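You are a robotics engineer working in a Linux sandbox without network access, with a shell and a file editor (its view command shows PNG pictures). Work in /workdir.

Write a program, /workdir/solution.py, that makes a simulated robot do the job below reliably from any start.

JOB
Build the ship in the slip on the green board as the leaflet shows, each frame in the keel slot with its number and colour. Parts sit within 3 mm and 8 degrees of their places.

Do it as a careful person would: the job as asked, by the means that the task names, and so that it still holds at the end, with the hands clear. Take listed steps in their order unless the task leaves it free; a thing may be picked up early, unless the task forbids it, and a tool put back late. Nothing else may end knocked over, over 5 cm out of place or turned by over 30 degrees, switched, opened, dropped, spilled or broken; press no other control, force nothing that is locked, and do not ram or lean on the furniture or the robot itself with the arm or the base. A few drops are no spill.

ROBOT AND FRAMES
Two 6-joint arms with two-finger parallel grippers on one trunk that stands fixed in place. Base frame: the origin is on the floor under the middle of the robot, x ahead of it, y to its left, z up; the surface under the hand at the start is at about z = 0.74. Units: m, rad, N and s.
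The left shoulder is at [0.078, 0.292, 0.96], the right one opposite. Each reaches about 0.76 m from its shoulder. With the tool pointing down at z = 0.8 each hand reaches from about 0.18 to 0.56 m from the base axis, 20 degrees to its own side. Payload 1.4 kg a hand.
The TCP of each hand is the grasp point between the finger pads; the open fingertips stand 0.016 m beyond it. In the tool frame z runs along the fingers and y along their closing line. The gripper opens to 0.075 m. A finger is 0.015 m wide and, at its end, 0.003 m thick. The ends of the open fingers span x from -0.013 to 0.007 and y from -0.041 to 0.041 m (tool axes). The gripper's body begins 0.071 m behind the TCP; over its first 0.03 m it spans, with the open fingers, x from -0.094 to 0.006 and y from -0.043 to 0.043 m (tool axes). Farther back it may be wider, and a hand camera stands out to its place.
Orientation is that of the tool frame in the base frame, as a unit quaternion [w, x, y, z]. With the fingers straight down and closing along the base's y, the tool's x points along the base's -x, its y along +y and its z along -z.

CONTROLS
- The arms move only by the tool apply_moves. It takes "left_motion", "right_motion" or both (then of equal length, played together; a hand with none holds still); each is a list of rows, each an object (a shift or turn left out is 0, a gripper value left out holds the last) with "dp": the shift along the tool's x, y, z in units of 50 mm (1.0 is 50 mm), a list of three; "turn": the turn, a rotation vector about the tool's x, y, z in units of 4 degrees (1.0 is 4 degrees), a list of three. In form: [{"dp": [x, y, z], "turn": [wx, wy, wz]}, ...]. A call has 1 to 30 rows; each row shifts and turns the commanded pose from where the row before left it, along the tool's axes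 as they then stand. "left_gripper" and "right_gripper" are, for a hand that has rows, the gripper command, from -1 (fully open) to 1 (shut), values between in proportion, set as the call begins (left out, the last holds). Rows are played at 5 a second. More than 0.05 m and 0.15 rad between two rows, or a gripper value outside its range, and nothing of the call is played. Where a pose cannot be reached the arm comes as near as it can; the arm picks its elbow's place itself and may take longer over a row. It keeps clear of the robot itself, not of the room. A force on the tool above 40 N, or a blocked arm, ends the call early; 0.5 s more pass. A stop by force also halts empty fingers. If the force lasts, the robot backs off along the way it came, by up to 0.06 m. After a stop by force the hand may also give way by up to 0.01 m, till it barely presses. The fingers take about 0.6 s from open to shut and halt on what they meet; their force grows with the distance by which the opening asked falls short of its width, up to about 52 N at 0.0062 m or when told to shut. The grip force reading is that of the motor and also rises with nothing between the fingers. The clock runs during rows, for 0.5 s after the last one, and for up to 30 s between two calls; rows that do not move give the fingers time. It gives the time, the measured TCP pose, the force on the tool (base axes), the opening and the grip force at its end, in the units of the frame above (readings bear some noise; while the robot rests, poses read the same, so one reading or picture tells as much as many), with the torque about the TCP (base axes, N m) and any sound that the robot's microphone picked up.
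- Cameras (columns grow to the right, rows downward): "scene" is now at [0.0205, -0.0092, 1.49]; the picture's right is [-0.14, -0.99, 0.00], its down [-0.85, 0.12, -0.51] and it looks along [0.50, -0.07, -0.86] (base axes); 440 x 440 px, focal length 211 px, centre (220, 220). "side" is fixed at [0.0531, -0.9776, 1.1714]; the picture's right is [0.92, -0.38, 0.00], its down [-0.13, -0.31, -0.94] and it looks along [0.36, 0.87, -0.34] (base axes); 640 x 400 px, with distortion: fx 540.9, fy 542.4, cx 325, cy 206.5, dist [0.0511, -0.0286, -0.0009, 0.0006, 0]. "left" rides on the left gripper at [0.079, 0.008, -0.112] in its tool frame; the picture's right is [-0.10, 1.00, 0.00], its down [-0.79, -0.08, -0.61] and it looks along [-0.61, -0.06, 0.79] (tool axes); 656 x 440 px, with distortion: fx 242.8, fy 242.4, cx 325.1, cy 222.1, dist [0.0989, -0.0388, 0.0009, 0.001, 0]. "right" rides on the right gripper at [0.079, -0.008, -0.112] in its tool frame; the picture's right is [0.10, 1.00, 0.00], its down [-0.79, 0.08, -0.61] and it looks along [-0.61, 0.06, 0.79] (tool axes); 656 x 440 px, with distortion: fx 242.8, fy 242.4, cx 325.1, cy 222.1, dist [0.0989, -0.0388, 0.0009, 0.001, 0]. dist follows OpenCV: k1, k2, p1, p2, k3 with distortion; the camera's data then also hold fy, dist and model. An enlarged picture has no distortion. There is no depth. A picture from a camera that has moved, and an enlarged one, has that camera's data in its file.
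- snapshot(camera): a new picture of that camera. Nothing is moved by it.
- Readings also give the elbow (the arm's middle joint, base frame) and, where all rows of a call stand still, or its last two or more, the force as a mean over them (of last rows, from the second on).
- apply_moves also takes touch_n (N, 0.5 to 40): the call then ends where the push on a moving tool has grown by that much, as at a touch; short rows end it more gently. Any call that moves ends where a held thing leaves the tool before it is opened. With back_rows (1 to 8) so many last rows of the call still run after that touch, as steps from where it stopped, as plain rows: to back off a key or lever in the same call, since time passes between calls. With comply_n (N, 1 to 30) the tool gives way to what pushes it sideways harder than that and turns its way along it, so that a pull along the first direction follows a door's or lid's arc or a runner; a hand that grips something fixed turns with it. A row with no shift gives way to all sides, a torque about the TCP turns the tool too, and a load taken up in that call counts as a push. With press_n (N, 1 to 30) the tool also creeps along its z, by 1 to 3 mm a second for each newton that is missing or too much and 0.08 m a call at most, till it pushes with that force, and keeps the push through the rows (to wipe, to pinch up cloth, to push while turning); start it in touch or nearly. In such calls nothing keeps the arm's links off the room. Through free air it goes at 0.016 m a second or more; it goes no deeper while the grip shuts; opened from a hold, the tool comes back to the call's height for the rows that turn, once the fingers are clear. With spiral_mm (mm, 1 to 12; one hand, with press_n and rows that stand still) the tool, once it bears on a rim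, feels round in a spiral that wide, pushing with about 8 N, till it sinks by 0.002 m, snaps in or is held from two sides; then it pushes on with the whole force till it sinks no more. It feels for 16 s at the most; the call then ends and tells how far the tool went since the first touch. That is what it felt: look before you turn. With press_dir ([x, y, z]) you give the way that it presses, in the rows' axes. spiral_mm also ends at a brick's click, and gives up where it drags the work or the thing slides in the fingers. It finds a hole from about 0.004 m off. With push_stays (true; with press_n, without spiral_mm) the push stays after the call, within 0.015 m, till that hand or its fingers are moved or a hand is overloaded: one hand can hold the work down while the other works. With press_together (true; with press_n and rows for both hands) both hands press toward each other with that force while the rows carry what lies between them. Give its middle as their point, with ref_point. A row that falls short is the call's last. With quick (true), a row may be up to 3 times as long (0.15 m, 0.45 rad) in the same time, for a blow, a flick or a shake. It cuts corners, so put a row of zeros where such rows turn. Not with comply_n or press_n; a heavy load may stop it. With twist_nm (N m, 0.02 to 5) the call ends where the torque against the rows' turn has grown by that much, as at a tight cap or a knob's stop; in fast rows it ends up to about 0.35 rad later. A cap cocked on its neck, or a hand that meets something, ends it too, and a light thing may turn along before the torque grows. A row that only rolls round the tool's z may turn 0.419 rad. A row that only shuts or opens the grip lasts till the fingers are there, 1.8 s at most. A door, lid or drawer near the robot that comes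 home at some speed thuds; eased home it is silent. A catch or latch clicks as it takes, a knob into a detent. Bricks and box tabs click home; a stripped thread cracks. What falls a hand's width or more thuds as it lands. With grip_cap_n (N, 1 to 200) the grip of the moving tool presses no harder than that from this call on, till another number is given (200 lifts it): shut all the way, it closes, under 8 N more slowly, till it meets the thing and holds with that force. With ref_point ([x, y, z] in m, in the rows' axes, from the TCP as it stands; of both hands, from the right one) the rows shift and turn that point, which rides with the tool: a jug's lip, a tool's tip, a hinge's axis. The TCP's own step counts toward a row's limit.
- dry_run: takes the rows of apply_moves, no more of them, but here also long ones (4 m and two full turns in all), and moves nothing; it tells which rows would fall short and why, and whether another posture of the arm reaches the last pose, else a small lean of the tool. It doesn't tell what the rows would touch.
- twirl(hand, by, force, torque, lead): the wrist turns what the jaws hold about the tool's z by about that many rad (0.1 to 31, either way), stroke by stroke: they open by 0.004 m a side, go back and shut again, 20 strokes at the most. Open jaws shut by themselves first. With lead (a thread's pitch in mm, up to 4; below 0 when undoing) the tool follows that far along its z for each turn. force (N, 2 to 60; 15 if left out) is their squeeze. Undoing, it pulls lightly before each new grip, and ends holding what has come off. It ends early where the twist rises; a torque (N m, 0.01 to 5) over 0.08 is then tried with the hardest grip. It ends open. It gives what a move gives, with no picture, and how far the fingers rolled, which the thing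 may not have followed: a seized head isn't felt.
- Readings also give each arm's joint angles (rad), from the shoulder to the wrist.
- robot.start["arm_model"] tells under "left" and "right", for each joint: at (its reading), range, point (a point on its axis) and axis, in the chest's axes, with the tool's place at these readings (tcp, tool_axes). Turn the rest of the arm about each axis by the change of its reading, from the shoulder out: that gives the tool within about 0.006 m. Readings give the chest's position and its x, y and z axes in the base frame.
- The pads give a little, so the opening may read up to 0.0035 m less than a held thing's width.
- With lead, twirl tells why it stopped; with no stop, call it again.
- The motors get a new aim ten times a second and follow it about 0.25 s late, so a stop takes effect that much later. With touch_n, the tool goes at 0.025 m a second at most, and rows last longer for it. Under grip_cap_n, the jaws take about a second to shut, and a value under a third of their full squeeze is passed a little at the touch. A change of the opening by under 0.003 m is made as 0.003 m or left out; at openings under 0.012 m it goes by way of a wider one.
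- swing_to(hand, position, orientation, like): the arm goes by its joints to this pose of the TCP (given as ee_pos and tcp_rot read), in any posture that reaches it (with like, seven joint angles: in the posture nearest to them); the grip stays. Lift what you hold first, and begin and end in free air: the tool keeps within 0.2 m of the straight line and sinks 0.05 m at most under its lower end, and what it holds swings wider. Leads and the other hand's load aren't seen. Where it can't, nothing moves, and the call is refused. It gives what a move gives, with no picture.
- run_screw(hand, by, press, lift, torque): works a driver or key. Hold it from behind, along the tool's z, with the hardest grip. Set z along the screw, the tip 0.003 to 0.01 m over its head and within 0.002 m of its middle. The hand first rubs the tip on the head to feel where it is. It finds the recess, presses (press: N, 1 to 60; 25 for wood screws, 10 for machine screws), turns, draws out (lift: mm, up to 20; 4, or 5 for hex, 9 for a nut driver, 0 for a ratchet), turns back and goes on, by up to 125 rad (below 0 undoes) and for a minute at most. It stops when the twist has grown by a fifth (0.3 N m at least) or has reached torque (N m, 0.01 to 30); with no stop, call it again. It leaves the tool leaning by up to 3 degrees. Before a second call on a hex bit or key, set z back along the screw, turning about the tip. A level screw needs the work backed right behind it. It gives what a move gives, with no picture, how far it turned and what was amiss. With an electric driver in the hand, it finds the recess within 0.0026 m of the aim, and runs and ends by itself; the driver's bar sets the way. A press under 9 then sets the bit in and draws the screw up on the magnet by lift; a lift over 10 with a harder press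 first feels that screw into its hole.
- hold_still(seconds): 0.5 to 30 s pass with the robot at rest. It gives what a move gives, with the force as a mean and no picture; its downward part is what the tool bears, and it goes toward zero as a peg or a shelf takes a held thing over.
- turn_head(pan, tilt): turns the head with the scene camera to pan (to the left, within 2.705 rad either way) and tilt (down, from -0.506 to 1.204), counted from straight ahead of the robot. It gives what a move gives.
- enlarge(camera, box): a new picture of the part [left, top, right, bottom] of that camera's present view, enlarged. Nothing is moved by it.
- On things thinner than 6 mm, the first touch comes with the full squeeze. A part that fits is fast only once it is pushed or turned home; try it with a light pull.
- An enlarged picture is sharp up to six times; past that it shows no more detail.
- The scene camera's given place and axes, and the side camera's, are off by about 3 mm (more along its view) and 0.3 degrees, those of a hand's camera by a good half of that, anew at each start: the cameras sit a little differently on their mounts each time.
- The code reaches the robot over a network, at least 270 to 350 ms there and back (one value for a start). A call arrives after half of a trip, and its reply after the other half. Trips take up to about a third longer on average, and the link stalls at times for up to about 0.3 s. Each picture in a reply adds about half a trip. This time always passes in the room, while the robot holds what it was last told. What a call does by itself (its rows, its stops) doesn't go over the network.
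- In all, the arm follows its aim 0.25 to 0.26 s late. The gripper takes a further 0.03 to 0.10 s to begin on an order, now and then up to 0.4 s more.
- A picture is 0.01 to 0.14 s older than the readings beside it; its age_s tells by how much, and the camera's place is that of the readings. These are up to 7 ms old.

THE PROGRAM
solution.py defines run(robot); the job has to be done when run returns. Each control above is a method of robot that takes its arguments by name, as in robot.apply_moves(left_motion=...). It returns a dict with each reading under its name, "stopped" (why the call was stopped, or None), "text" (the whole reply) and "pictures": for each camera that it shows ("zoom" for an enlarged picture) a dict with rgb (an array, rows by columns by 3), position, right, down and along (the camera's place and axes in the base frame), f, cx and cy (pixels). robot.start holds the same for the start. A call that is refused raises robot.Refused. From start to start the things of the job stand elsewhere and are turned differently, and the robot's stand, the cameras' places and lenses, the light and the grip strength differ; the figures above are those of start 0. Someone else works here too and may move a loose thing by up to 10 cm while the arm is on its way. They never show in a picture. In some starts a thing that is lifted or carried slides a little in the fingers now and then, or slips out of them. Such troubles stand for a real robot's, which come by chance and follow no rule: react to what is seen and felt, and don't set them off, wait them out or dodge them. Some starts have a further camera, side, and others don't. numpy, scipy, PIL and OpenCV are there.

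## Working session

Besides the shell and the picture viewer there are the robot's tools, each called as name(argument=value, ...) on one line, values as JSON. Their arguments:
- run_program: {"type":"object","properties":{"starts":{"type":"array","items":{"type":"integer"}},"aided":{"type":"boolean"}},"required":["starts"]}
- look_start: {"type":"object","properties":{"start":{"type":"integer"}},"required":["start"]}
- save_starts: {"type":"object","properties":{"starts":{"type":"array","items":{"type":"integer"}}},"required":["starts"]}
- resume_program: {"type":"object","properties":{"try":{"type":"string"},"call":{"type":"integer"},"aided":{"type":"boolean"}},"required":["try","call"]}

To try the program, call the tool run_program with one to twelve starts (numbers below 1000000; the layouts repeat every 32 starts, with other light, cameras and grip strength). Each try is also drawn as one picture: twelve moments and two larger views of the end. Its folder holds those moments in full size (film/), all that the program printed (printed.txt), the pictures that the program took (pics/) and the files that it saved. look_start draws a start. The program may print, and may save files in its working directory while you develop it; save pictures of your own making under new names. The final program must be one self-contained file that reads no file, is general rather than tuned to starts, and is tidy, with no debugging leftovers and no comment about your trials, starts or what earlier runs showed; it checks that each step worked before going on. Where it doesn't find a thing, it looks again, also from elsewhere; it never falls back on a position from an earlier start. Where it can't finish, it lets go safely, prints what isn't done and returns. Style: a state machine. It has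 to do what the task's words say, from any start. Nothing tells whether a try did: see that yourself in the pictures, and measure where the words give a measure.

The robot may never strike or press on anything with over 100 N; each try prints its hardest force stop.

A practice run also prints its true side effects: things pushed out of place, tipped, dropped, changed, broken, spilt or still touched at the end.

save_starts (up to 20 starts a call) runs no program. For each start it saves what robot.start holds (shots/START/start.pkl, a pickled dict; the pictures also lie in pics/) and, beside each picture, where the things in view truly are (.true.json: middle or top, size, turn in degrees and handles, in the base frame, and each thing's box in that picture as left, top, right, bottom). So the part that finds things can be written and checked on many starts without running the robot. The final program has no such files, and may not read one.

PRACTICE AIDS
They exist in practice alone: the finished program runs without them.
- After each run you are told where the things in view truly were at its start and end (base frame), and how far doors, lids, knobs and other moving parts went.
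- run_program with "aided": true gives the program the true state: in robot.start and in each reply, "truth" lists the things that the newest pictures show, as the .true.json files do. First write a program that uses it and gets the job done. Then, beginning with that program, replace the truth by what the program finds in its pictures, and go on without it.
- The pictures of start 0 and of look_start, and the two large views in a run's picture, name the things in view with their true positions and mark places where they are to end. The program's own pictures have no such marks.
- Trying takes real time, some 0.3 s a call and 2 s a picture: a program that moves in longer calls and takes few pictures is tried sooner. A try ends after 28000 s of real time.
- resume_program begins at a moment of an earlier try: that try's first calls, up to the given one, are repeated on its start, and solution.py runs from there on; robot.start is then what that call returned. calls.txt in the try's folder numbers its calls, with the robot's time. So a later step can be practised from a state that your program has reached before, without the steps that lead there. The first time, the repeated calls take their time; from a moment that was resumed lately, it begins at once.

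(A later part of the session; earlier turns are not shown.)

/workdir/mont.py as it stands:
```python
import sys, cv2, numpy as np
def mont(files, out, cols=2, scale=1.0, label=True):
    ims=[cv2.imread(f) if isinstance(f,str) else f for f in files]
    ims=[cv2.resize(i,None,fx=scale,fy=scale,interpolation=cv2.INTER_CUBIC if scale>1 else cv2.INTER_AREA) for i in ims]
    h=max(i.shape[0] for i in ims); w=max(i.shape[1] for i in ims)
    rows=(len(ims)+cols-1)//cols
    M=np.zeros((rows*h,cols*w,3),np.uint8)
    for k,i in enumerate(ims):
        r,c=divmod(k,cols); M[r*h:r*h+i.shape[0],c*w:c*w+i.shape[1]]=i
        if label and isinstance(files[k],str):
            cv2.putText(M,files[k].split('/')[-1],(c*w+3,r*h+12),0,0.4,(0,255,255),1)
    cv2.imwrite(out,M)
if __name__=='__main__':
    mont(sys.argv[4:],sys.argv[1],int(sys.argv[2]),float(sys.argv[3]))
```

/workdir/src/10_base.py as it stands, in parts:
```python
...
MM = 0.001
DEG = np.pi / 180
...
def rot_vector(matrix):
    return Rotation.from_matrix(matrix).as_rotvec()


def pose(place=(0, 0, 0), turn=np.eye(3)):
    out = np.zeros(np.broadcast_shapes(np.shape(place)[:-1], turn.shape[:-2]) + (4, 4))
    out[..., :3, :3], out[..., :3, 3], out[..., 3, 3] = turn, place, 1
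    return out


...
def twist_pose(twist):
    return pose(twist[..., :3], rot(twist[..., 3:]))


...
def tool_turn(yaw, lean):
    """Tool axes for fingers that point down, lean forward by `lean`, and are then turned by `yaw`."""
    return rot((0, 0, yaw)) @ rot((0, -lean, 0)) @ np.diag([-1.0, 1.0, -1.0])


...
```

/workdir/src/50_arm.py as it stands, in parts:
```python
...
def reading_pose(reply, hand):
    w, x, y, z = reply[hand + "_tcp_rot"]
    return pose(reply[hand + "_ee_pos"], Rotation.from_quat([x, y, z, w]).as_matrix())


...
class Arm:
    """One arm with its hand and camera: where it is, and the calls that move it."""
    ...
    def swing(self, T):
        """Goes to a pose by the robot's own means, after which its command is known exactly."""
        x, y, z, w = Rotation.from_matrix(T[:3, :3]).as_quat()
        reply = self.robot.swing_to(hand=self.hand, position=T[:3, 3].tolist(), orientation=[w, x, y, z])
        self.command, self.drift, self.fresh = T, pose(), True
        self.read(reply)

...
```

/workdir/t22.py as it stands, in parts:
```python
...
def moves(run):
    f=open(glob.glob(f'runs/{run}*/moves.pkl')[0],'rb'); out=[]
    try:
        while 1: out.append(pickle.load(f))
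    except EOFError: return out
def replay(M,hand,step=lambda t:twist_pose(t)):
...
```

```bash
cd /workdir && cat src/80_build.py dbg.py mk.sh build.sh lg t22.py
```

```text
# ----------------------------------------------------------------------------- the state machine

class Builder:
    """Builds the ship. Each state is a method that does one step, checks it, and returns the next state."""
    MOST_FAILURES = 3

    def __init__(self, robot):
        self.robot = robot
        self.bench = Workbench(robot)
        self.arms = [Arm(robot, hand) for hand in HANDS]
        self.arm = self.part = self.plan = None
        self.anchor = None                  # the held part's pose in the hand; None while the hand is empty
        self.fetched = []                   # parts that were brought into reach ahead of their turn
        self.mishaps = 0

    def run(self):
        state = self.prepare
        while state:
            try:
                state = state()
            except (Trouble, self.robot.Refused) as trouble:
                print(f"{state.__name__}: {trouble}")
                self.mishaps += 1
                state = self.recover if self.mishaps < 60 else None
        missing = [part.name for part in self.bench.parts if not part.seated]
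        print("Not done: " + ", ".join(missing) if missing else "The ship is built.")

    # --- states

    def prepare(self):
        for arm in self.arms:
            arm.swing(arm.park_pose())
            arm.set_fingers(Arm.FULL_OPENING)
            arm.parked = True
        return self.survey

    def survey(self):
        self.park(self.arms)
        self.bench.survey(self.bench.overview())
        return self.choose

    def choose(self):
        waiting = [part for part in self.bench.parts if not part.seated]
        if not waiting or waiting[0].failures >= self.MOST_FAILURES:
            return self.finish
        early = hemmed_in(self.bench, self.arms) if len(waiting) == len(self.bench.parts) else None
        early = None if early in self.fetched else early
        self.part = early or waiting[0]
        if not self.part.found:
            return self.seek
        self.plan = make_plan(self.bench, self.arms, self.part, aside=bool(early))
        self.arm = self.plan.arm
        self.park([arm for arm in self.arms if arm is not self.arm])
        return self.approach if self.arm.calibrated else self.calibrate

    def calibrate(self):
        """Learns from a few looks at the board where the hand and its camera truly are."""
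        arm, bench = self.arm, self.bench
        for x, y, z, yaw, lean in [(0.3, 0.14, 0.96, 0, 5), (0.32, 0.2, 0.92, -50, 5), (0.34, 0.02, 0.92, 35, 20)]:
            y = arm.side * y + 0.5 * bench.board.pose[1, 3]
            self.go(arm, pose((x, y, z), tool_turn(arm.side * yaw * DEG, lean * DEG)), Arm.FULL_OPENING)
            view, bodies = arm.view(), bench.bodies() + arm.fingers
            if not arm.calibrated:
                match_colours(view, bodies, arm.tool, arm.doubt())
            free = {arm.tool: leeway(0.004, 1 * DEG), arm.camera: leeway(0.0015, 0)}
            fit = Fit([view], bodies, bench.landmarks + arm.fingers, free, [0.01, 0.004, 0.002, 0.001], 60)
            if fit.support(bench.landmarks)[0] > 0.42:
                arm.trust(fit.covariance(arm.tool))
                arm.calibrated = True
            else:
                fit.undo()
        if not arm.calibrated:
            raise Trouble(f"the {arm.hand} camera does not make out the board")
        return self.choose

    def approach(self):
        """Goes to just over the part and finds it in the hand's camera."""
        part, plan = self.part, self.plan
        self.go(self.arm, self.hover(), plan.width + SPARE)
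        before = part.pose
        if not self.look_at_loose(0.003):
            part.found = False
            return self.seek
        return self.grasp if pose_gap(before, part.pose)[0] < 0.008 else self.choose

    def grasp(self):
        arm, part, plan = self.arm, self.part, self.plan
        arm.lower(part.pose @ plan.grip)
        if not self.look_at_loose(0.0015):
            part.found = False
            self.rise(0.04)
            return self.seek
        if pose_gap(arm.tool.pose, part.pose @ plan.grip)[0] > 0.002:
            arm.lower(part.pose @ plan.grip)
        arm.set_fingers(0)
        if not self.holds():
            raise Trouble(f"the fingers shut to {arm.width / MM:.1f} mm on the {part.name}")
        part.hang_on(arm.tool)
        self.anchor = part.local = squeezed(part, plan.grip)
        self.rise(0.03)
        self.look_at_load(2, with_place=False)
        self.anchor = part.local
        return self.carry

    def carry(self):
        lead = self.plan.place.gates[0]
        self.go(self.arm, raised(self.tool_at(lead), 0.012))
        self.look_at_load(1)
        return self.fit_in

    def fit_in(self):
        """Lines the part up over its place and lowers it; where it is held up, it is lifted and lined up anew."""
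        for _ in range(6):
            self.line_up(self.plan.place.gates[0])
            if all(self.passes(gate) for gate in self.plan.place.gates[1:]):
                return self.release
        raise Trouble(f"the {self.part.name} does not go in")

    def line_up(self, gate):
        for _ in range(4):
            self.arm.lower(self.tool_at(gate))
            self.look_at_load(1)
            if self.offset(gate)[0] < 0.0008:
                return

    def passes(self, gate):
        """Lowers the part to a gate, and tells whether it got there."""
        home = gate == self.plan.place.gates[-1]
        for push in (0.002 * home, 0.003 + 0.002 * home):
            self.arm.glide(raised(self.tool_at(gate), -push), Arm.CREEP)
            self.look_at_load(1)
            across, heights = self.offset(gate)
            if across < 0.002 and heights.max() < 0.0025 + 0.01 * np.ptp(self.ends()):
                return True
        return False

    def release(self):
        arm, part, place = self.arm, self.part, self.plan.place
        arm.glide(arm.tool.pose, Arm.CREEP)
        arm.set_fingers(self.plan.width + SPARE)
        part.hang_on(place.host)
        self.anchor = None
        self.rise(self.hover()[2, 3] - arm.tool.pose[2, 3])
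        return self.check

    def check(self):
        """Looks whether the part is where it was meant to be put."""
        part, place = self.part, self.plan.place
        part.local = place.local
        if not self.look_at_loose(0.0015):
            part.found = False
            return self.seek
        if place.host is part.host:
            shift, turn = pose_gap(part.local, place.local)
            if shift > 0.002 or turn > 6 * DEG:
                raise Trouble(f"the {part.name} sits {shift / MM:.1f} mm and {turn / DEG:.1f} degrees off")
            part.local, part.seated = inv(place.local) @ part.local, True
            part.local = part.seat @ (part.local if not part.round and part.kind.turns == 1 else pose())
        elif part is not next(part for part in self.bench.parts if not part.seated):
            self.fetched.append(part)
        return self.choose

    def seek(self):
        """Looks for a part that is not where it was thought to be."""
        part, arm = self.part, self.arm
        part.failures += 1
        if arm and not arm.parked:
            near = apply(inv(self.bench.board.pose), apply(part.pose, part.shape.middle))[:2], np.array([0.13, 0.13])
            view = self.look(arm, {}, None).view
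            self.bench.find(part, view, near, arm.fingers)
        return self.choose if part.found else self.survey

    def recover(self):
        """Brings the arm back under control after a step that went wrong."""
        if self.part:
            self.part.failures += 1
        if self.arm is None:
            return self.prepare
        arm = self.arm
        if self.anchor is not None and self.holds():
            self.rise(0.02)
            if self.part.failures < self.MOST_FAILURES:
                return self.carry
            return None
        if self.anchor is not None:
            self.part.hang_on(self.bench.board)
            self.part.found, self.anchor = False, None
        arm.set_fingers(self.plan.width + SPARE)
        self.rise(0.03)
        return self.choose

    def finish(self):
        self.park(self.arms)

    # --- moving

    def go(self, arm, T, opening=None):
        """Takes a clear way to a pose, with whatever the hand holds."""
        held = self.part if self.anchor is not None and arm is self.arm else None
        skin = arm.skin(max(arm.width, opening or 0))
        if held:
            skin = np.vstack([skin, apply(held.local, held.skin)])
        goal = arm.linkage.solve(T[None])[0][0]
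        if pose_gap(arm.linkage.true_pose(goal), T)[0] > 0.01:
            raise Trouble(f"the {arm.hand} arm cannot reach that far")
        arm.travel(find_path(arm, goal, skin, self.bench.relief(but=held)), 0.7 if held else 1, opening)

    def park(self, arms):
        for arm in arms:
            if not arm.parked:
                self.go(arm, arm.park_pose())
                arm.parked = True

    def rise(self, height):
        self.arm.glide(raised(self.arm.tool.pose, height + 0.005), 0.008)

    def hover(self):
        """The tool's pose straight over its grip on the part, with the fingertips clear of the part."""
        T = self.part.pose @ self.plan.grip
        top = apply(self.part.pose, self.part.skin)[:, 2].max()
        return raised(T, top + 0.015 - apply(T, (0, 0, 0.016))[2])

    def tool_at(self, gate):
        """The tool's pose that holds the part over its place, with its two ends at the gate's heights."""
        place = self.plan.place
        return place.host.pose @ place.local @ self.lifted(gate) @ inv(self.part.local)

    def ends(self):
        """The y of the part's leading and trailing end: the end on the camera's side leads."""
        return np.array(self.part.kind.ends[::1 if self.plan.grip[1, 0] < 0 else -1]) * MM

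    def lifted(self, gate):
        (lead, trail), heights = self.ends(), np.array(gate) * MM
        up = (self.plan.place.local[2, :3])
        slope = (heights[1] - heights[0]) / (trail - lead) if trail != lead else 0
        return pose(heights[0] * up) @ turned_about((0, lead, 0), (np.arcsin(slope), 0, 0))

    def offset(self, gate):
        """How far the part's ends are from where the gate wants them: sideways at most, and each in height."""
        place, ends = self.plan.place, np.outer(self.ends(), (0, 1, 0))
        gap = apply(self.part.pose, ends) - apply(place.host.pose @ place.local @ self.lifted(gate), ends)
        return norm(gap[:, :2], axis=1).max(), gap[:, 2]

    def holds(self):
        return max(self.plan.width - 0.007, 0.0008) < self.arm.width < self.plan.width + 0.003

    # --- looking

    def look(self, arm, subjects, points, reach=0.0, view=None):
        """Fits the tool, and the subjects within their leeway, to a picture from the hand's camera."""
        bench, view = self.bench, view or arm.view(points)
        steady = bench.landmarks + [part for part in bench.parts if part.seated]
        watched = steady + [part for part in subjects if part not in steady]
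        reach = max(reach, 0.008 if arm.fresh else 0.004)
        fit = Fit([view], bench.bodies() + arm.fingers, watched, {arm.tool: arm.doubt(), **subjects},
                  [reach, 0.003, 0.0015], 40)
        fit.view = view
        if fit.support(steady)[0] > 0.35:
            arm.trust(fit.covariance(arm.tool))
        return fit

    def look_at_loose(self, shift):
        """Whether the part is seen where it should be; its pose is set by what is seen."""
        part = self.part
        turn = np.clip(1.5 * shift / part.size, 1 * DEG, 5 * DEG)
        if part.parent is self.bench.board:
            basis = self.bench.resting_leeway(part, shift, turn)
        else:
            basis = part.leeway(shift, turn, part.shape.middle)
        points = np.vstack([apply(part.pose, part.skin), apply(self.arm.tool.pose, (0, 0, 0.016))])
        fit = self.look(self.arm, {part: basis}, points, 4 * shift)
        return fit.support([part])[0] > 0.35

    def look_at_load(self, slack, with_place=True):
        """Measures how the part lies in the hand and, if asked, where its place is."""
        arm, part, place = self.arm, self.part, self.plan.place
        if not self.holds():
            raise Trouble(f"the {part.name} has left the hand")
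        points, view = apply(part.pose, part.skin), None
        subjects = {}
        if with_place:
            points = np.vstack([points, apply(place.host.pose @ place.local, part.skin)])
            if isinstance(place.host, Part):
                place.host.local = place.host.seat
                subjects[place.host] = place.host.play()
        for scale in (slack, 8):
            part.local, hand = self.anchor, inv(self.anchor)
            basis = part.leeway(scale * np.array([0.6, 0.25, 0.6]) * MM, scale * np.array([0.4, 1, 0.6]) * DEG,
                                apply(hand, PAD), hand[:3, :3])
            fit = self.look(arm, {**subjects, part: basis}, points, scale * 0.002, view)
            if fit.support([part])[0] > 0.42:
                if np.abs(fit.x[fit.spans[part]]).max() * scale > 2:
                    self.anchor = part.local
                return
            view = fit.view
        part.local = self.anchor
        raise Trouble(f"the {part.name} is not seen in the hand")


def squeezed(part, grip):
    """The part's pose in the hand once the fingers have shut and brought it between them."""
    spot, line = apply(grip, PAD), grip[:3, 1]
    if len(part.widths) > 4:
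        line = unit(part.local[1, :3] * (1, 1, 0))
    T = turned_about(apply(part.local, spot), np.cross(part.local[:3, :3] @ line, (0, 1, 0))) @ part.local
    return shifted(T, (0, -apply(T, spot)[1], 0))


def run(robot):
    Builder(robot).run()


# ---- development instrumentation
import os, time, pickle, traceback
LIMIT = int(os.environ.get('X', 0)) or __LIMIT__
SKIP = __SKIP__
_log = open('log.txt', 'w', buffering=1)
_n = [0]; _moves = open('moves.pkl', 'wb')
np.set_printoptions(precision=1, suppress=True, linewidth=250)
def L(*a): print(*a, file=_log)
def _overlay(view, fit):
    im = np.clip(view.rgb, 0, 255).astype(np.uint8)[:, :, ::-1].copy()
    for m in fit.marks:
        for p, a in zip(view.project(apply(m.body.pose, m.own)), m.agreement()):
            c = (0, 0, 255) if a < 0.4 else ((255, 255, 0) if m.printed else ((255, 0, 0) if m.body not in fit.free else (255, 0, 255)))
            x, y = np.rint(p).astype(int); im[max(y, 0):y + 2, max(x, 0):x + 2] = c
    return im
class _Robot:
    def __init__(s, r): s.r, s.start, s.Refused, s.calls, s.last = r, r.start, r.Refused, 0, r.start
    def __getattr__(s, k):
        def f(**kw):
            s.calls += 1; out = getattr(s.r, k)(**kw)
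            if k != 'enlarge': pickle.dump((s.calls, k, kw, {a: b for a, b in out.items() if a != 'pictures'}), _moves); _moves.flush()
            if 'truth' in out: s.truth = out['truth']
            if k == 'apply_moves':
                s.last = out
                if out['stopped']: L('   STOP', out['stopped'])
            return out
        return f
def _wrap(B):
    global Fit
    F0 = Fit
    class Fit(F0):
        def __init__(s, views, bodies, watched, free, reaches, starts=24):
            super().__init__(views, bodies, watched, free, reaches, starts)
            arm = next((a for a in B.arms if a.tool in free), None)
            if arm:
                _n[0] += 1; cv2.imwrite(f'f{_n[0]:03d}.jpg', _overlay(views[0], s), [1, 85])
                t = pose_twist(inv(s.base[arm.tool]) @ arm.tool.local)
                txt = f'   f{_n[0]:03d} tool{t[:3] / MM}{t[3:] / DEG} lm {s.support(B.bench.landmarks)[0]:.2f}/{s.support(B.bench.landmarks)[1]}'
                for node in free:
                    if node is not arm.tool:
                        t = pose_twist(inv(s.base[node]) @ node.local); su = s.support([node] if node is not arm.camera else arm.fingers)
                        txt += f' | {getattr(node, "name", "cam")} {su[0]:.2f}/{su[1]} {t[:3] / MM}{t[3:] / DEG}'
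                L(txt)
    def state(name):
        f = getattr(B, name)
        def g():
            L(f'[{B.robot.calls} t={B.robot.last.get("time", 0):.0f} real={time.time() - t0:.0f}] {name} {B.part.name if B.part else ""}')
            if name == 'choose' and sum(p.seated for p in B.bench.parts) >= LIMIT: return B.finish
            try: out = f()
            except Exception as e: L('   EXC', repr(e)); raise
            if name == 'check' and 'truth' in B.robot.__dict__:
                th = B.robot.truth; th = th['things'] if isinstance(th, dict) else th
                me = apply(B.part.pose, B.part.shape.middle); t = min(th, key=lambda t: norm(t['centre'] - me))
                L('   TRUTH', t['name'], t['centre'], t.get('foot_top_z'), t['yaw'], t['tilt'], 'mine', me / MM)
            if name == 'survey':
                L('   missing', [p.name for p in B.bench.parts if not p.found])
            if name == 'choose' and B.plan:
                p = B.plan; L(f'   plan {B.part.name} {p.arm.hand} cost {p.cost:.1f} spot {apply(p.grip, PAD) / MM} lean {np.degrees(np.arcsin(-p.grip[2, 0])):.0f} to {getattr(p.place.host, "name", "board/slip")} {p.place.local[:3, 3] / MM}')
            return out
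        g.__name__ = name; setattr(B, name, g)
    t0 = time.time()
    for name in __STATES__: state(name)
    off0 = B.offset
    def offset(gate):
        a, h = off0(gate); pl = B.plan.place; D = pl.host.pose @ pl.local @ B.lifted(gate); t = pose_twist(inv(D) @ B.part.pose)
        L(f'      gate {gate} across {a / MM:.1f} h {h / MM} off {t[:3] / MM}{t[3:] / DEG} lag {B.arm.lag / DEG} aim-tool {(B.arm.aimed_pose() - B.arm.tool.pose)[:3, 3] / MM} F {np.array(B.robot.last[B.arm.hand + "_force"])} w {B.arm.width / MM:.1f}')
        return a, h
    B.offset = offset
def run(robot):
    if 'arm_model' not in robot.start or 'left' not in robot.start.get('pictures', {}):
        base = pickle.load(open('/workdir/shots/__START__/start.pkl', 'rb'))
        robot.start = {**base, **{k: v for k, v in robot.start.items() if k != 'pictures'}}
    B = Builder(_Robot(robot)); _wrap(B)
    for p in B.bench.parts[:SKIP]:
        p.local, p.parent, p.found, p.seated = p.seat, p.host, True, True
    try: B.run()
    except Exception as e: L(traceback.format_exc()); print('CRASH', repr(e))
#!/bin/bash
# mk.sh LIMIT [SKIP] [START]: dev build with instrumentation
cd /workdir
ST=$(python3 - <<'P'
import re
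s=open('src/80_build.py').read(); a=s.index('# --- states'); b=s.index('# ---',a+10)
print(re.findall(r'def (\w+)\(self\)',s[a:b]))
P
)
sed "s/__LIMIT__/${1:-19}/; s/__SKIP__/${2:-0}/; s/__START__/${3:-0}/; s/__STATES__/$ST/" dbg.py > v/dbg_.py
./build.sh v/dbg_.py
#!/bin/bash
# usage: build.sh [extra file]
cd /workdir; cat $(ls src/*.py | sort) $1 > solution.py; python3 -m py_compile solution.py && wc -l solution.py
#!/bin/bash
sed 's/  */ /g; s/\[ /[/g; s/ \]/]/g' runs/$1*/log.txt
from dev import *
def moves(run):
    f=open(glob.glob(f'runs/{run}*/moves.pkl')[0],'rb'); out=[]
    try:
        while 1: out.append(pickle.load(f))
    except EOFError: return out
def replay(M,hand,step=lambda t:twist_pose(t)):
    out=[]
    for n,k,kw,r in M:
        if k=='swing_to' and kw['hand']==hand:
            w,x,y,z=kw['orientation']; C=pose(kw['position'],Rotation.from_quat([x,y,z,w]).as_matrix())
        elif hand+'_motion' in kw:
            for row in kw[hand+'_motion']: C=C@step(np.r_[row['dp'],row['turn']]*Arm.ROW_UNITS)
        else: continue
        R=reading_pose(r,hand); out.append((n,len(kw.get(hand+'_motion',[])),kw.get(hand+'_gripper'),(R-C)[:3,3]/MM,rot_vector((R@inv(C))[:3,:3])/DEG,R[:3,3],r['text'].split('\n')[-1][:60]))
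    return out
if __name__=='__main__':
    for o in replay(moves(sys.argv[1]),sys.argv[2]): print(*o[:5],o[5].round(2))
```

```bash
cd /workdir && cat dev.py | head -40; ls runs; python3 t22.py 020 left | cut -c1-150 | head -130
```

```text
import glob, json, pickle, sys, time, os
exec(compile(''.join(open(f).read() for f in sorted(glob.glob('/workdir/src/[0-8]*.py'))),'lib','exec'))
from mont import mont
np.set_printoptions(precision=2,suppress=True,linewidth=200)
def loadpic(f):
    d=json.load(open(f.replace('.png','.json'))); d['rgb']=cv2.imread(f)[:,:,::-1].copy()
    if 'dist' in d:
        K=np.array([[d['f'],0,d['cx']-.5],[0,d['fy'],d['cy']-.5],[0,0,1]]); K2=K.copy(); K2[1,1]=d['f']
        d['rgb']=cv2.undistort(d['rgb'],K,np.array(d['dist']),None,K2)
    return d
def overlay(view,fit,s=1.0,crop=None):
    im=cv2.resize(np.clip(view.rgb,0,255).astype(np.uint8)[:,:,::-1],None,fx=s,fy=s,interpolation=cv2.INTER_CUBIC)
    for m in fit.marks:
        if m.view is not view: continue
        for p,a in zip(view.project(apply(m.body.pose,m.own)),m.agreement()):
            c=(0,0,255) if a<0.4 else ((255,255,0) if m.printed else (255,0,0))
            x,y=np.rint((p+.5)*s-.5).astype(int); im[max(y,0):y+2,max(x,0):x+2]=c
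    if crop: im=im[int(crop[1]*s):int(crop[3]*s),int(crop[0]*s):int(crop[2]*s)]
    return im
def drawn(view,bodies):
    d=Drawing(view,bodies); return np.clip(d.colours[d.face]*view.gain,0,255).astype(np.uint8)[:,:,::-1]
def plot(Y,w=600,h=230):
    Y=np.array(Y); im=np.full((h,w,3),255,np.uint8); lo,hi=Y.min(),Y.max(); f=lambda v:(h-10-(v-lo)/(hi-lo)*(h-20))
    st=10**np.floor(np.log10(hi-lo)); st/=2 if (hi-lo)/st<3 else 1
    for v in np.arange(np.ceil(lo/st)*st,hi,st): cv2.line(im,(0,int(f(v))),(w,int(f(v))),(220,)*3); cv2.putText(im,f'{v:.1f}',(0,int(f(v))),0,.4,(0,0,0))
    for y,c in zip(Y.T,[(0,0,255),(0,160,0),(255,0,0),(0,160,255),(200,0,200),(0,0,0)]):
        cv2.polylines(im,[np.c_[np.linspace(30,w-5,len(y)),f(y)].astype(np.int32)],False,c,1,cv2.LINE_AA)
    return im
002_start1
003_start1
004_start1
005_start7
006_start7
007_start1
008_start1
008_start2
009_start1
010_start0
010_start1
010_start2
010_start3
010_start4
010_start5
010_start6
010_start7
011_start10
011_start11
011_start12
011_start13
011_start14
011_start15
011_start8
011_start9
012_start0
013_start0
014_start0
014_start1
014_start6
015_start1
015_start6
016_start1
016_start6
017_start6
018_start0
018_start6
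019_start0
019_start6
020_start0
1 0 None [0.5 0.9 0. ] [ 0.06 -0.17  0.06] [0.14 0.6  0.99]
2 4 -1.0 [ 0.5  0.9 -0.2] [ 0.08 -0.01  0.08] [0.14 0.6  0.99]
48 18 -1.0 [-1.08  0.35 -0.5 ] [-0.35 -0.16  0.1 ] [0.3  0.09 0.96]
50 9 -1.0 [-1.34 -0.33 -0.3 ] [ 0.31 -0.01  0.13] [0.32 0.16 0.92]
52 15 -1.0 [0.   1.59 1.94] [-0.38  0.03 -0.12] [ 0.34 -0.02  0.92]
54 10 0.6 [ 0.61 -0.62 -0.71] [0.3  0.46 0.32] [0.35 0.27 0.83]
56 18 None [ 2.34 -0.62  1.8 ] [ 0.23 -0.45  0.06] [0.35 0.27 0.79]
58 14 None [ 0.82 -0.15  1.91] [ 0.22 -0.41  0.27] [0.34 0.27 0.79]
59 4 1.0 [ 0.82 -0.75  1.21] [-0.06 -0.28 -0.04] [0.34 0.27 0.79]
60 6 None [-1.77  0.56 -1.82] [0.18 0.14 0.17] [0.34 0.27 0.82]
62 13 None [-0.3   1.08  2.12] [-0.35  0.16 -0.19] [0.44 0.04 0.89]
64 14 None [ 0.16 -0.59  4.6 ] [-0.26 -0.42 -0.06] [0.44 0.03 0.88]
66 15 None [ 0.11 -1.77  5.85] [-0.23 -0.54  0.15] [0.44 0.03 0.88]
68 15 None [-0.91 -0.07  3.26] [ 0.07 -0.23  0.05] [0.44 0.04 0.87]
70 16 None [ 0.45 -0.06  3.74] [-0.1  -0.24 -0.25] [0.45 0.03 0.87]
72 13 None [-0.32  0.03  5.04] [-0.07 -0.3  -0.58] [0.44 0.03 0.86]
74 13 None [-0.43 -0.3   5.56] [-0.39 -0.31  0.08] [0.44 0.03 0.84]
76 13 None [0.32 0.2  5.69] [-0.25 -0.25 -0.08] [0.44 0.03 0.82]
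78 3 None [1.27 0.02 4.3 ] [-0.21 -0.42 -0.03] [0.44 0.03 0.82]
79 4 0.6 [1.27 0.02 4.3 ] [-0.21 -0.31 -0.04] [0.44 0.03 0.82]
80 7 None [-1.58  3.28 -1.32] [ 0.37  0.25 -0.03] [0.44 0.04 0.86]
82 8 0.6 [1.72 1.88 6.57] [-0.09 -0.32  0.13] [0.49 0.22 0.83]
84 18 None [1.32 1.74 6.16] [-0.09 -0.22  0.03] [0.49 0.22 0.79]
86 14 None [1.04 1.89 4.87] [-0.19 -0.23 -0.14] [0.49 0.22 0.79]
87 4 1.0 [0.84 0.99 4.17] [-0.52 -0.13 -0.22] [0.49 0.22 0.79]
88 6 None [-1.65  1.62 -2.3 ] [-0.12  0.72 -0.22] [0.48 0.22 0.82]
90 13 None [-1.85  4.96  3.11] [ 0.19  0.59 -0.58] [0.44 0.01 0.88]
92 14 None [-1.67  2.71  3.39] [-0.25 -0.2  -0.15] [0.44 0.   0.87]
94 16 None [-1.67  2.72  7.14] [-0.18 -0.3  -0.01] [0.45 0.   0.87]
96 15 None [-1.1   2.91  7.19] [-0.28 -0.45 -0.02] [0.45 0.01 0.87]
98 14 None [-0.58  3.03  8.46] [-0.64 -0.57 -0.13] [0.45 0.   0.86]
100 13 None [-0.69  2.53  8.77] [-0.51 -0.52 -0.08] [0.45 0.   0.84]
102 13 None [-1.56  2.17  9.79] [-0.54 -0.41 -0.4 ] [0.45 0.   0.82]
104 3 None [-0.15  2.27  7.53] [-0.44 -0.52 -0.31] [0.45 0.   0.82]
105 4 0.6 [-0.25  2.47  7.33] [-0.31 -0.41 -0.39] [0.45 0.   0.82]
106 7 None [-3.23  5.   -1.74] [ 0.29  0.57 -0.03] [0.45 0.01 0.86]
108 8 0.6 [0.28 3.91 7.87] [-0.34 -0.09 -0.47] [0.35 0.18 0.83]
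110 18 None [0.42 4.15 6.55] [-0.   -0.2  -0.27] [0.35 0.18 0.79]
112 15 None [0.86 5.   6.74] [-0.15 -0.27 -0.28] [0.35 0.18 0.79]
113 4 1.0 [0.56 3.4  6.64] [-0.49 -0.03 -0.37] [0.35 0.18 0.79]
114 6 None [-3.56  4.84  2.45] [ 0.12  0.37 -0.51] [0.34 0.18 0.82]
116 14 None [-1.15  5.52  8.93] [-0.55  0.16 -0.47] [ 0.44 -0.03  0.88]
118 14 None [-2.85  4.12  7.64] [-0.41 -0.01 -0.46] [ 0.44 -0.03  0.87]
120 16 None [-3.98  4.03  6.65] [-0.29 -0.08 -0.18] [ 0.44 -0.03  0.87]
122 16 None [-3.6   5.07  6.8 ] [-0.16 -0.08 -0.29] [ 0.44 -0.02  0.87]
124 16 None [-3.78  5.39  7.75] [ 0.08 -0.19 -0.26] [ 0.45 -0.02  0.88]
126 13 None [-3.9   4.58  7.58] [-0.17 -0.05 -0.41] [ 0.45 -0.03  0.86]
128 13 None [-2.97  3.87 13.9 ] [-0.29 -0.67 -0.47] [ 0.45 -0.03  0.85]
130 6 None [-3.11  4.47 17.41] [-0.11 -0.84 -0.3 ] [ 0.45 -0.03  0.85]
132 22 None [-5.95  4.99  4.42] [ 0.29  0.01 -0.59] [ 0.45 -0.03  0.87]
134 16 None [-5.28  5.85  4.54] [ 0.19  0.53 -0.23] [ 0.45 -0.02  0.87]
136 16 None [-6.54  6.2   5.14] [ 0.03  0.25 -0.46] [ 0.45 -0.03  0.88]
138 15 None [-6.46  5.72 10.06] [ 0.06 -0.19 -0.22] [ 0.45 -0.02  0.88]
140 15 None [-5.72  5.82 11.84] [-0.35 -0.54 -0.15] [ 0.45 -0.03  0.86]
142 5 None [-5.67  7.74  4.09] [ 0.03  0.32 -0.38] [ 0.45 -0.02  0.85]
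144 19 None [-7.39  6.91  9.04] [-0.04  0.06 -0.38] [ 0.44 -0.03  0.88]
146 15 None [-9.06  7.91  5.99] [-0.07  0.25 -0.14] [ 0.44 -0.03  0.87]
148 16 None [-8.19  7.29  8.78] [-0.26 -0.1  -0.3 ] [ 0.44 -0.03  0.88]
150 15 None [-8.17  8.34  9.16] [-0.26 -0.09 -0.26] [ 0.44 -0.02  0.88]
152 13 None [-8.13  7.1  13.31] [-0.3  -0.2  -0.61] [ 0.44 -0.03  0.86]
154 6 None [-8.07  7.11 11.4 ] [-0.36 -0.43 -0.42] [ 0.45 -0.03  0.86]
156 11 None [-7.26  7.16 13.76] [-0.53 -0.34 -0.46] [ 0.45 -0.03  0.85]
158 4 None [-6.2   6.87 14.38] [-0.56 -0.22 -0.47] [ 0.45 -0.03  0.84]
160 22 None [-8.03  8.97  8.05] [-0.02  0.11 -0.37] [ 0.45 -0.03  0.88]
162 16 None [-8.91  8.52  9.11] [-0.01  0.04 -0.54] [ 0.44 -0.03  0.88]
164 14 None [-9.5   8.66 12.64] [-0.17  0.   -0.68] [ 0.44 -0.03  0.86]
166 6 None [-9.89  8.71 11.62] [-0.45 -0.53 -0.54] [ 0.45 -0.03  0.86]
168 11 None [-8.54  8.1  15.5 ] [-0.51 -0.37 -0.52] [ 0.45 -0.03  0.85]
170 3 None [-7.82  8.23 17.85] [-0.79 -0.6  -0.42] [ 0.45 -0.03  0.85]
172 22 None [-10.35   9.48  11.85] [-0.14 -0.39 -0.24] [ 0.45 -0.02  0.88]
174 15 None [-10.16   9.85  12.21] [-0.35 -0.23 -0.59] [ 0.44 -0.02  0.88]
176 15 None [-11.03  11.02  11.15] [-0.09 -0.07 -0.5 ] [ 0.44 -0.02  0.88]
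178 15 None [-11.45  11.29  12.74] [-0.26 -0.18 -0.43] [ 0.44 -0.02  0.88]
180 14 None [-10.71  10.19  14.78] [-0.61 -0.3  -0.35] [ 0.45 -0.03  0.86]
182 13 None [-9.94  9.85 19.29] [-0.6  -0.68 -0.37] [ 0.45 -0.03  0.85]
184 6 None [-11.56   8.57  22.24] [-0.45 -1.3  -0.51] [ 0.45 -0.03  0.85]
186 22 None [-12.87  10.63  12.4 ] [-0.22  0.06 -0.36] [ 0.45 -0.03  0.88]
188 16 None [-14.01  10.73  12.69] [-0.33  0.02 -0.49] [ 0.44 -0.03  0.88]
190 15 None [-14.75  11.58  12.25] [-0.12  0.01 -0.36] [ 0.44 -0.02  0.88]
192 16 None [-14.03  11.62  13.31] [-0.33 -0.23 -0.2 ] [ 0.45 -0.02  0.88]
194 14 None [-14.28  11.06  15.92] [-0.49 -0.45 -0.27] [ 0.45 -0.03  0.86]
196 4 None [-14.48  11.58  12.01] [-0.53 -0.2  -0.41] [ 0.45 -0.03  0.85]
198 11 None [-13.6   11.18  19.8 ] [-0.49 -0.36 -0.44] [ 0.45 -0.03  0.85]
200 7 None [-14.07  10.21  22.85] [-0.61 -1.1  -0.67] [ 0.45 -0.03  0.85]
202 6 None [-15.67  11.37   4.92] [-0.35  0.44 -0.54] [ 0.45 -0.03  0.86]
203 3 None [-16.49  11.46   6.64] [-0.1   0.66 -0.77] [ 0.45 -0.03  0.88]
205 14 None [-16.18  13.26   9.7 ] [-0.23  0.24 -0.34] [ 0.44 -0.02  0.87]
207 16 None [-16.63  12.6    9.8 ] [-0.38  0.09 -0.56] [ 0.44 -0.02  0.87]
209 15 None [-16.58  13.22  11.88] [-0.13 -0.31 -0.26] [ 0.44 -0.02  0.88]
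211 16 None [-17.75  13.88  10.03] [-0.22 -0.05 -0.28] [ 0.44 -0.02  0.87]
213 13 None [-16.97  11.99  13.98] [-0.69 -0.35 -0.53] [ 0.45 -0.03  0.86]
215 13 None [-14.56  12.13  19.11] [-0.49 -0.73 -0.59] [ 0.45 -0.03  0.85]
217 6 None [-15.57  11.37  22.15] [-0.91 -1.22 -0.68] [ 0.45 -0.03  0.85]
219 22 None [-17.12  13.08  10.43] [-0.18 -0.12 -0.59] [ 0.44 -0.03  0.87]
221 16 None [-18.71  12.32  10.89] [-0.47 -0.2  -0.34] [ 0.44 -0.03  0.88]
223 16 None [-17.79  13.43  10.95] [-0.63 -0.29 -0.41] [ 0.44 -0.03  0.88]
225 15 None [-18.36  13.05  13.84] [-0.58 -0.5  -0.48] [ 0.45 -0.03  0.88]
227 14 None [-18.19  12.86  12.86] [-0.57 -0.41 -0.43] [ 0.45 -0.03  0.86]
229 13 None [-17.8   12.94  13.18] [-1.03 -0.64 -0.31] [ 0.45 -0.03  0.84]
231 13 None [-17.23  11.53  16.26] [-1.04 -0.27 -0.66] [ 0.45 -0.03  0.83]
233 5 None [-16.15  13.61  18.02] [-0.55 -1.23 -0.53] [ 0.45 -0.03  0.82]
235 25 None [-19.76  13.49   8.51] [-0.39 -0.25 -0.45] [ 0.44 -0.03  0.87]
237 16 None [-20.15  12.89   9.41] [-0.5  -0.17 -0.51] [ 0.44 -0.03  0.87]
239 16 None [-20.51  12.63  11.28] [-0.79 -0.54 -0.41] [ 0.44 -0.03  0.88]
241 15 None [-20.68  12.48  11.48] [-0.75 -0.59 -0.37] [ 0.44 -0.03  0.88]
243 14 None [-21.73  13.11  10.01] [-0.89 -0.16 -0.64] [ 0.44 -0.03  0.86]
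245 5 None [-21.66  12.5    9.3 ] [-1.05 -0.33 -0.63] [ 0.45 -0.03  0.85]
247 11 None [-19.92  11.91  18.76] [-1.09 -0.57 -0.79] [ 0.45 -0.03  0.85]
249 6 None [-20.18  10.8   22.01] [-1.27 -1.32 -0.71] [ 0.45 -0.03  0.85]
251 22 None [-22.29  12.05   8.86] [-0.88 -0.15 -0.82] [ 0.45 -0.02  0.87]
253 15 None [-21.03  11.68  10.89] [-1.03 -0.33 -0.67] [ 0.45 -0.02  0.87]
255 16 None [-21.55  12.56  11.29] [-0.77 -0.46 -0.57] [ 0.45 -0.03  0.88]
257 15 None [-21.5   11.98  11.47] [-0.74 -0.57 -0.71] [ 0.45 -0.03  0.88]
259 13 None [-21.31  12.14  11.14] [-0.7  -0.27 -0.83] [ 0.45 -0.03  0.86]
261 13 None [-21.65  11.28  11.08] [-0.82 -0.49 -0.69] [ 0.45 -0.03  0.84]
263 13 None [-20.84  11.89  14.72] [-1.01 -0.18 -0.88] [ 0.45 -0.03  0.83]
265 4 None [-20.    12.78  17.39] [-0.87 -1.21 -0.81] [ 0.45 -0.03  0.83]
267 25 None [-22.8   13.28   8.82] [-0.49 -0.4  -0.49] [ 0.44 -0.03  0.87]
269 16 None [-21.98  13.09   9.83] [-0.72 -0.54 -0.52] [ 0.45 -0.03  0.88]
271 16 None [-22.7   12.32   8.21] [-0.8  -0.09 -0.52] [ 0.44 -0.03  0.87]
273 16 None [-23.05  11.21  10.11] [-0.76 -0.32 -0.6 ] [ 0.45 -0.03  0.88]
275 15 None [-22.52  10.46  11.08] [-1.24  0.02 -0.88] [ 0.45 -0.03  0.86]
277 3 None [-22.24  11.8    9.54] [-1.04  0.26 -0.88] [ 0.44 -0.03  0.85]
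279 19 None [-23.95  10.9    8.16] [-1.06 -0.21 -0.75] [ 0.44 -0.03  0.88]
281 16 None [-24.25   9.73  10.53] [-1.   -0.5  -0.69] [ 0.45 -0.03  0.88]
283 15 None [-24.05   9.3    9.94] [-1.   -0.7  -0.56] [ 0.45 -0.03  0.88]
285 14 None [-22.84   8.99  10.53] [-1.04 -0.59 -0.48] [ 0.45 -0.03  0.86]
287 4 None [-22.86   9.71  10.35] [-1.11 -0.71 -0.49] [ 0.45 -0.03  0.85]
289 11 None [-22.95  10.04   8.91] [-0.61 -0.22 -0.53] [ 0.45 -0.03  0.84]
291 13 None [-23.32   9.53  13.63] [-0.98 -0.51 -0.56] [ 0.45 -0.03  0.83]
```

```bash
cd /workdir && cat > x8.py <<'E'


def run(robot):
    np.set_printoptions(precision=2, suppress=True, linewidth=200)
    f = open('log.txt', 'w', buffering=1)
    arm = Arm(robot, 'left')
    Arm(robot, 'right').swing(pose((0.14, -0.6, 0.99), tool_turn(-75 * DEG, 15 * DEG)))
    T = pose((0.45, -0.03, 0.92), tool_turn(0, 25 * DEG))
    arm.swing(T)
    r = robot.dry_run(left_motion=[{"dp": [0, 0, 0]}]); print(r['text'], [k for k in r], file=f)
    r = robot.dry_run(left_motion=[{"dp": [0, 0, 0]}, {"dp": [0, 0, 12]}]); print(r['text'], file=f)
    up = T[2, :3]
    def rows(d, n): return [{"dp": np.round(up * d / n / 50, 5).tolist()}] * n
    tests = {'fastup': [rows(12, 2) + rows(-12, 8)], 'sym': [rows(12, 8) + rows(-12, 8)], 'zero': [rows(0, 10)],
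             'twocalls': [rows(12, 2), rows(-12, 8)], 'slowest': [rows(12, 2) + rows(-12, 24)], 'bigrows': [rows(24, 2) + rows(-24, 8)]}
    for name, calls in tests.items():
        arm.swing(T); P = []
        for k in range(24):
            for c in calls: r = robot.apply_moves(left_motion=c)
            R = reading_pose(r, 'left'); P.append(np.r_[(R - T)[:3, 3] / MM, rot_vector((R @ inv(T))[:3, :3]) / DEG])
        P = np.array(P); c = np.polyfit(np.arange(len(P)), P, 1)
        print(name, 'slope', c[0].round(3), 'offset', c[1], 'scatter', (P - np.outer(np.arange(len(P)), c[0]) - c[1]).std(0), file=f)
E
./build.sh x8.py
```

```text
1816 solution.py
```

run_program(starts=[0])

```text
start 0: the program ran to its end; ended at 543 s after 178 calls; force stops 0; side effects: none; picture: runs/021_start0/film.png
truly, at the start (base frame, m): plywood keel middle [0.33, -0.096, 0.783], turned -90.0 degrees; number one frame middle [0.37, 0.269, 0.773], turned -90.0 degrees; number two frame middle [0.51, 0.223, 0.773], turned -90.0 degrees; number three frame middle [0.37, 0.177, 0.773], turned -90.0 degrees; number four frame middle [0.51, 0.315, 0.773], turned -90.0 degrees; number five frame middle [0.37, 0.315, 0.773], turned -90.0 degrees; number six frame middle [0.51, 0.177, 0.773], turned -90.0 degrees; number seven frame middle [0.37, 0.223, 0.773], turned -90.0 degrees; number eight frame middle [0.51, 0.269, 0.773], turned -90.0 degrees; number nine frame middle [0.51, 0.131, 0.773], turned -90.0 degrees; aft deck middle [0.57, -0.399, 0.755], turned 16.0 degrees; fore deck middle [0.43, -0.398, 0.755], turned -90.0 degrees; white deckhouse middle [0.275, -0.192, 0.759], turned -112.0 degrees; cargo grating middle [0.391, -0.271, 0.755], turned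 133.0 degrees; brass capstan middle [0.452, -0.504, 0.756], turned -150.0 degrees; water cask middle [0.4, 0.13, 0.755], turned 150.0 degrees
truly, at the end (base frame, m): plywood keel middle [0.33, -0.096, 0.783], turned -90.0 degrees; number one frame middle [0.37, 0.269, 0.773], turned -90.0 degrees; number two frame middle [0.51, 0.223, 0.773], turned -90.0 degrees; number three frame middle [0.37, 0.177, 0.773], turned -90.0 degrees; number four frame middle [0.51, 0.315, 0.773], turned -90.0 degrees; number five frame middle [0.37, 0.315, 0.773], turned -90.0 degrees; number six frame middle [0.51, 0.177, 0.773], turned -90.0 degrees; number seven frame middle [0.37, 0.223, 0.773], turned -90.0 degrees; number eight frame middle [0.51, 0.269, 0.773], turned -90.0 degrees; number nine frame middle [0.51, 0.131, 0.773], turned -90.0 degrees; aft deck middle [0.57, -0.399, 0.755], turned 16.0 degrees; fore deck middle [0.43, -0.398, 0.755], turned -90.0 degrees; white deckhouse middle [0.275, -0.192, 0.759], turned -112.0 degrees; cargo grating middle [0.391, -0.271, 0.755], turned 133.0 degrees; brass capstan middle [0.452, -0.504, 0.756], turned -150.0 degrees; water cask middle [0.4, 0.13, 0.755], turned 150.0 degrees
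```

```bash
cd /workdir && cat runs/021_start0/log.txt
```

```text
every row is in reach ['stopped', 'text', 'every row is in reach', 'pictures']
left hand would fall short: row 2 (row 2: the arm is stretched; short by 0.365 m and 0.0 rad; no clear posture reaches the last pose from here)
fastup slope [ 0.34 -0.01 -0.28  0.   -0.    0.  ] offset [-0.31 -0.85  0.11 -0.24  0.07 -0.09] scatter [0.43 0.47 1.25 0.12 0.08 0.05]
sym slope [-0.03  0.02  0.01  0.   -0.    0.  ] offset [ 0.14 -0.13 -0.84 -0.04  0.21 -0.22] scatter [0.42 0.53 1.1  0.11 0.1  0.04]
zero slope [ 0.01 -0.01  0.03 -0.01 -0.01  0.01] offset [-0.5   0.12 -1.68  0.04  0.15 -0.25] scatter [0.04 0.05 0.04 0.03 0.03 0.03]
twocalls slope [ 0.34 -0.04 -0.26  0.   -0.01  0.  ] offset [-0.09 -0.07 -0.06 -0.12  0.09 -0.08] scatter [0.59 0.63 1.49 0.12 0.12 0.07]
slowest slope [ 0.68 -0.03 -0.89  0.   -0.02  0.01] offset [ 0.26 -0.16 -0.84 -0.12  0.07 -0.12] scatter [0.33 0.54 1.18 0.08 0.09 0.04]
bigrows slope [-0.28 -0.03  0.13 -0.    0.   -0.  ] offset [-0.28  0.87 -2.78  0.07  0.29 -0.18] scatter [0.65 0.58 1.12 0.09 0.11 0.07]
```

```bash
cd /workdir && cat > t23.py <<'E'
from t22 import *
M=moves('020')
for name,st in [('shift4',lambda t:twist_pose(np.r_[[round(float(v),4) for v in t[:3]],t[3:]])),('shift4 turn4',lambda t:twist_pose(np.array([round(float(v),4) for v in t]))),('shift4 turn3',lambda t:twist_pose(np.r_[[round(float(v),4) for v in t[:3]],np.round(t[3:],3)])),('np4',lambda t:twist_pose(np.round(t,4)))]:
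    o=replay(M,'left',st); D=np.array([np.r_[a[3],a[4]] for a in o]); print(name,[np.median(D[i:i+25],0).round(1) for i in (5,50,75,100)])
E
python3 t23.py
```

```text
shift4 [array([ 0.1, -1.2,  3.1, -0.1, -0.3, -0. ]), array([-7.9, -1.3, 15.6, -0.3, -0.2, -0.4]), array([-16.3,  -0.4,  19. ,  -0.5,  -0.3,  -0.4]), array([-20. ,  -0.7,  21. ,  -0.8,  -0.3,  -0.7])]
shift4 turn4 [array([ 0.1, -1.2,  2.9, -0.2, -0.2, -0.1]), array([-8.1, -1.4, 15.6, -0.2, -0.1, -0.7]), array([-16.5,  -0.6,  18.9,  -0.3,  -0.3,  -0.8]), array([-20.2,  -0.9,  20.9,  -0.5,  -0.3,  -1.1])]
shift4 turn3 [array([ 0.3, -2. ,  1.2, -0.3, -0.6, -0.6]), array([-7.8, -3. , 14.8, -3.2, -3.2, -3.2]), array([-14.5,  -2.7,  18.9,  -5. ,  -6. ,  -4.8]), array([-18.5,  -4.9,  21.4,  -6.6,  -8.3,  -6.5])]
np4 [array([-0.4,  0.1,  5.8, -0.2, -0.2, -0.1]), array([-11.8,   5.2,  21.6,  -0.2,  -0.1,  -0.7]), array([-20.1,   6.5,  25.9,  -0.3,  -0.3,  -0.8]), array([-24.7,   6. ,  28.1,  -0.5,  -0.3,  -1.1])]
```

```bash
cd /workdir && cat > t23.py <<'E'
from t22 import *
import math
def rep(M,hand,fs,ft):
    out=[]
    for n,k,kw,r in M:
        if k=='swing_to' and kw['hand']==hand:
            w,x,y,z=kw['orientation']; C=pose(kw['position'],Rotation.from_quat([x,y,z,w]).as_matrix())
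        elif hand+'_motion' in kw:
            for row in kw[hand+'_motion']: C=C@twist_pose(np.r_[[fs(v) for v in row['dp']],[ft(v) for v in row['turn']]])
        else: continue
        R=reading_pose(r,hand); out.append(np.r_[(R-C)[:3,3]/MM,rot_vector((R@inv(C))[:3,:3])/DEG])
    return np.array(out)
M=moves('020')
ex=lambda v:v*4*DEG
for name,fs,ft in [('r4',lambda v:round(v*.05,4),ex),('mm1',lambda v:round(v*50,1)/1000,ex),('away',lambda v:math.copysign(math.floor(abs(v)*500+.5001),v)*1e-4,ex),
  ('tozero',lambda v:math.copysign(math.floor(abs(v)*500+.4999),v)*1e-4,ex),('f32',lambda v:round(float(np.float32(v))*.05,4),ex),('f32b',lambda v:round(float(np.float32(v)*np.float32(.05)),4),ex),('g3',lambda v:float('%.3g'%(v*.05)),ex),('g2',lambda v:float('%.2g'%(v*.05)),ex)]:
    D=rep(M,'left',fs,ft); print(name,*[np.median(D[i:i+25],0).round(1) for i in (5,50,75,100)])
for run in ('014_start0','014_start1','019_start0'):
  try:
    M=moves(run)
    for name,fs,ft in [('exact',lambda v:v*.05,ex),('r4',lambda v:round(v*.05,4),ex),('r4t4',lambda v:round(v*.05,4),lambda v:round(ex(v),4))]:
        D=rep(M,'left',fs,ft); print(run,name,len(D),*[np.median(D[i:i+15],0).round(1) for i in (5,len(D)//2,len(D)-15)])
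  except Exception as e: print(run,e)
E
python3 t23.py
```

```text
r4 [ 0.1 -1.2  3.1 -0.1 -0.3 -0. ] [-7.9 -1.3 15.6 -0.3 -0.2 -0.4] [-16.3  -0.4  19.   -0.5  -0.3  -0.4] [-20.   -0.7  21.   -0.8  -0.3  -0.7]
mm1 [-0.1 -1.   2.1 -0.1 -0.3 -0. ] [-0.9 -1.4  2.  -0.3 -0.2 -0.4] [-0.6 -1.6  1.7 -0.5 -0.3 -0.4] [-0.8 -1.4  3.2 -0.8 -0.3 -0.7]
away [ 0.7 -0.3  6.9 -0.1 -0.3 -0. ] [-4.9  1.1 24.6 -0.3 -0.2 -0.4] [-10.1   2.8  29.5  -0.5  -0.3  -0.4] [-11.9   4.   32.8  -0.8  -0.3  -0.7]
tozero [-0.5  1.8  1.2 -0.1 -0.3 -0. ] [-11.5  15.4  -1.4  -0.3  -0.2  -0.4] [-21.8  20.7  -4.8  -0.5  -0.3  -0.4] [-31.2  20.6 -10.8  -0.8  -0.3  -0.7]
f32 [-0.5 -2.   4.5 -0.1 -0.3 -0. ] [-11.2  -2.7  22.4  -0.3  -0.2  -0.4] [-16.5  -3.3  28.3  -0.5  -0.3  -0.4] [-19.2  -3.3  32.9  -0.8  -0.3  -0.7]
f32b [-0.7 -1.   4.9 -0.1 -0.3 -0. ] [-11.3  -1.4  21.8  -0.3  -0.2  -0.4] [-17.1  -0.8  27.2  -0.5  -0.3  -0.4] [-19.5  -0.8  32.2  -0.8  -0.3  -0.7]
g3 [ 0.2  0.4  4.  -0.1 -0.3 -0. ] [-8.1  8.3 11.5 -0.3 -0.2 -0.4] [-16.1  11.8  12.6  -0.5  -0.3  -0.4] [-21.4  12.3  10.8  -0.8  -0.3  -0.7]
g2 [ 1.2 -1.7  3.3 -0.1 -0.3 -0. ] [-9.2  3.6 17.  -0.3 -0.2 -0.4] [-19.    7.2  19.8  -0.5  -0.3  -0.4] [-26.5   8.   20.1  -0.8  -0.3  -0.7]
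014_start0 list index out of range
014_start1 list index out of range
019_start0 list index out of range
```

```bash
cd /workdir && cat >> t23.py <<'E'
print()
M=moves('020'); fs=lambda v:round(v*50,1)/1000
for name,ft in [('deg1',lambda v:round(v*4,1)*DEG),('deg2',lambda v:round(v*4,2)*DEG),('rad4',lambda v:round(v*4*DEG,4))]:
    D=rep(M,'left',fs,ft); print(name,*[np.median(D[i:i+25],0).round(2) for i in (5,50,75,100)])
E
python3 t23.py | tail -3
```

```text
deg1 [-0.12 -0.27  3.14 -1.87  1.   -0.24] [-1.09  0.31  7.57 -5.54  7.8  -1.45] [-2.28  0.07  7.41 -7.12 12.17 -2.7 ] [-3.61 -0.79  8.   -8.87 15.81 -3.85]
deg2 [ 0.18 -0.84  2.02 -0.11 -0.29  0.16] [-0.48 -1.1   2.15 -0.12 -0.24  0.05] [-0.11 -1.07  1.87 -0.07 -0.24  0.05] [-0.33 -0.9   3.34 -0.15 -0.19  0.05]
rad4 [-0.06 -1.18  1.91 -0.2  -0.19 -0.09] [-1.18 -1.51  1.92 -0.19 -0.1  -0.71] [-0.8  -1.59  1.64 -0.29 -0.25 -0.78] [-0.97 -1.43  3.14 -0.5  -0.34 -1.06]
```

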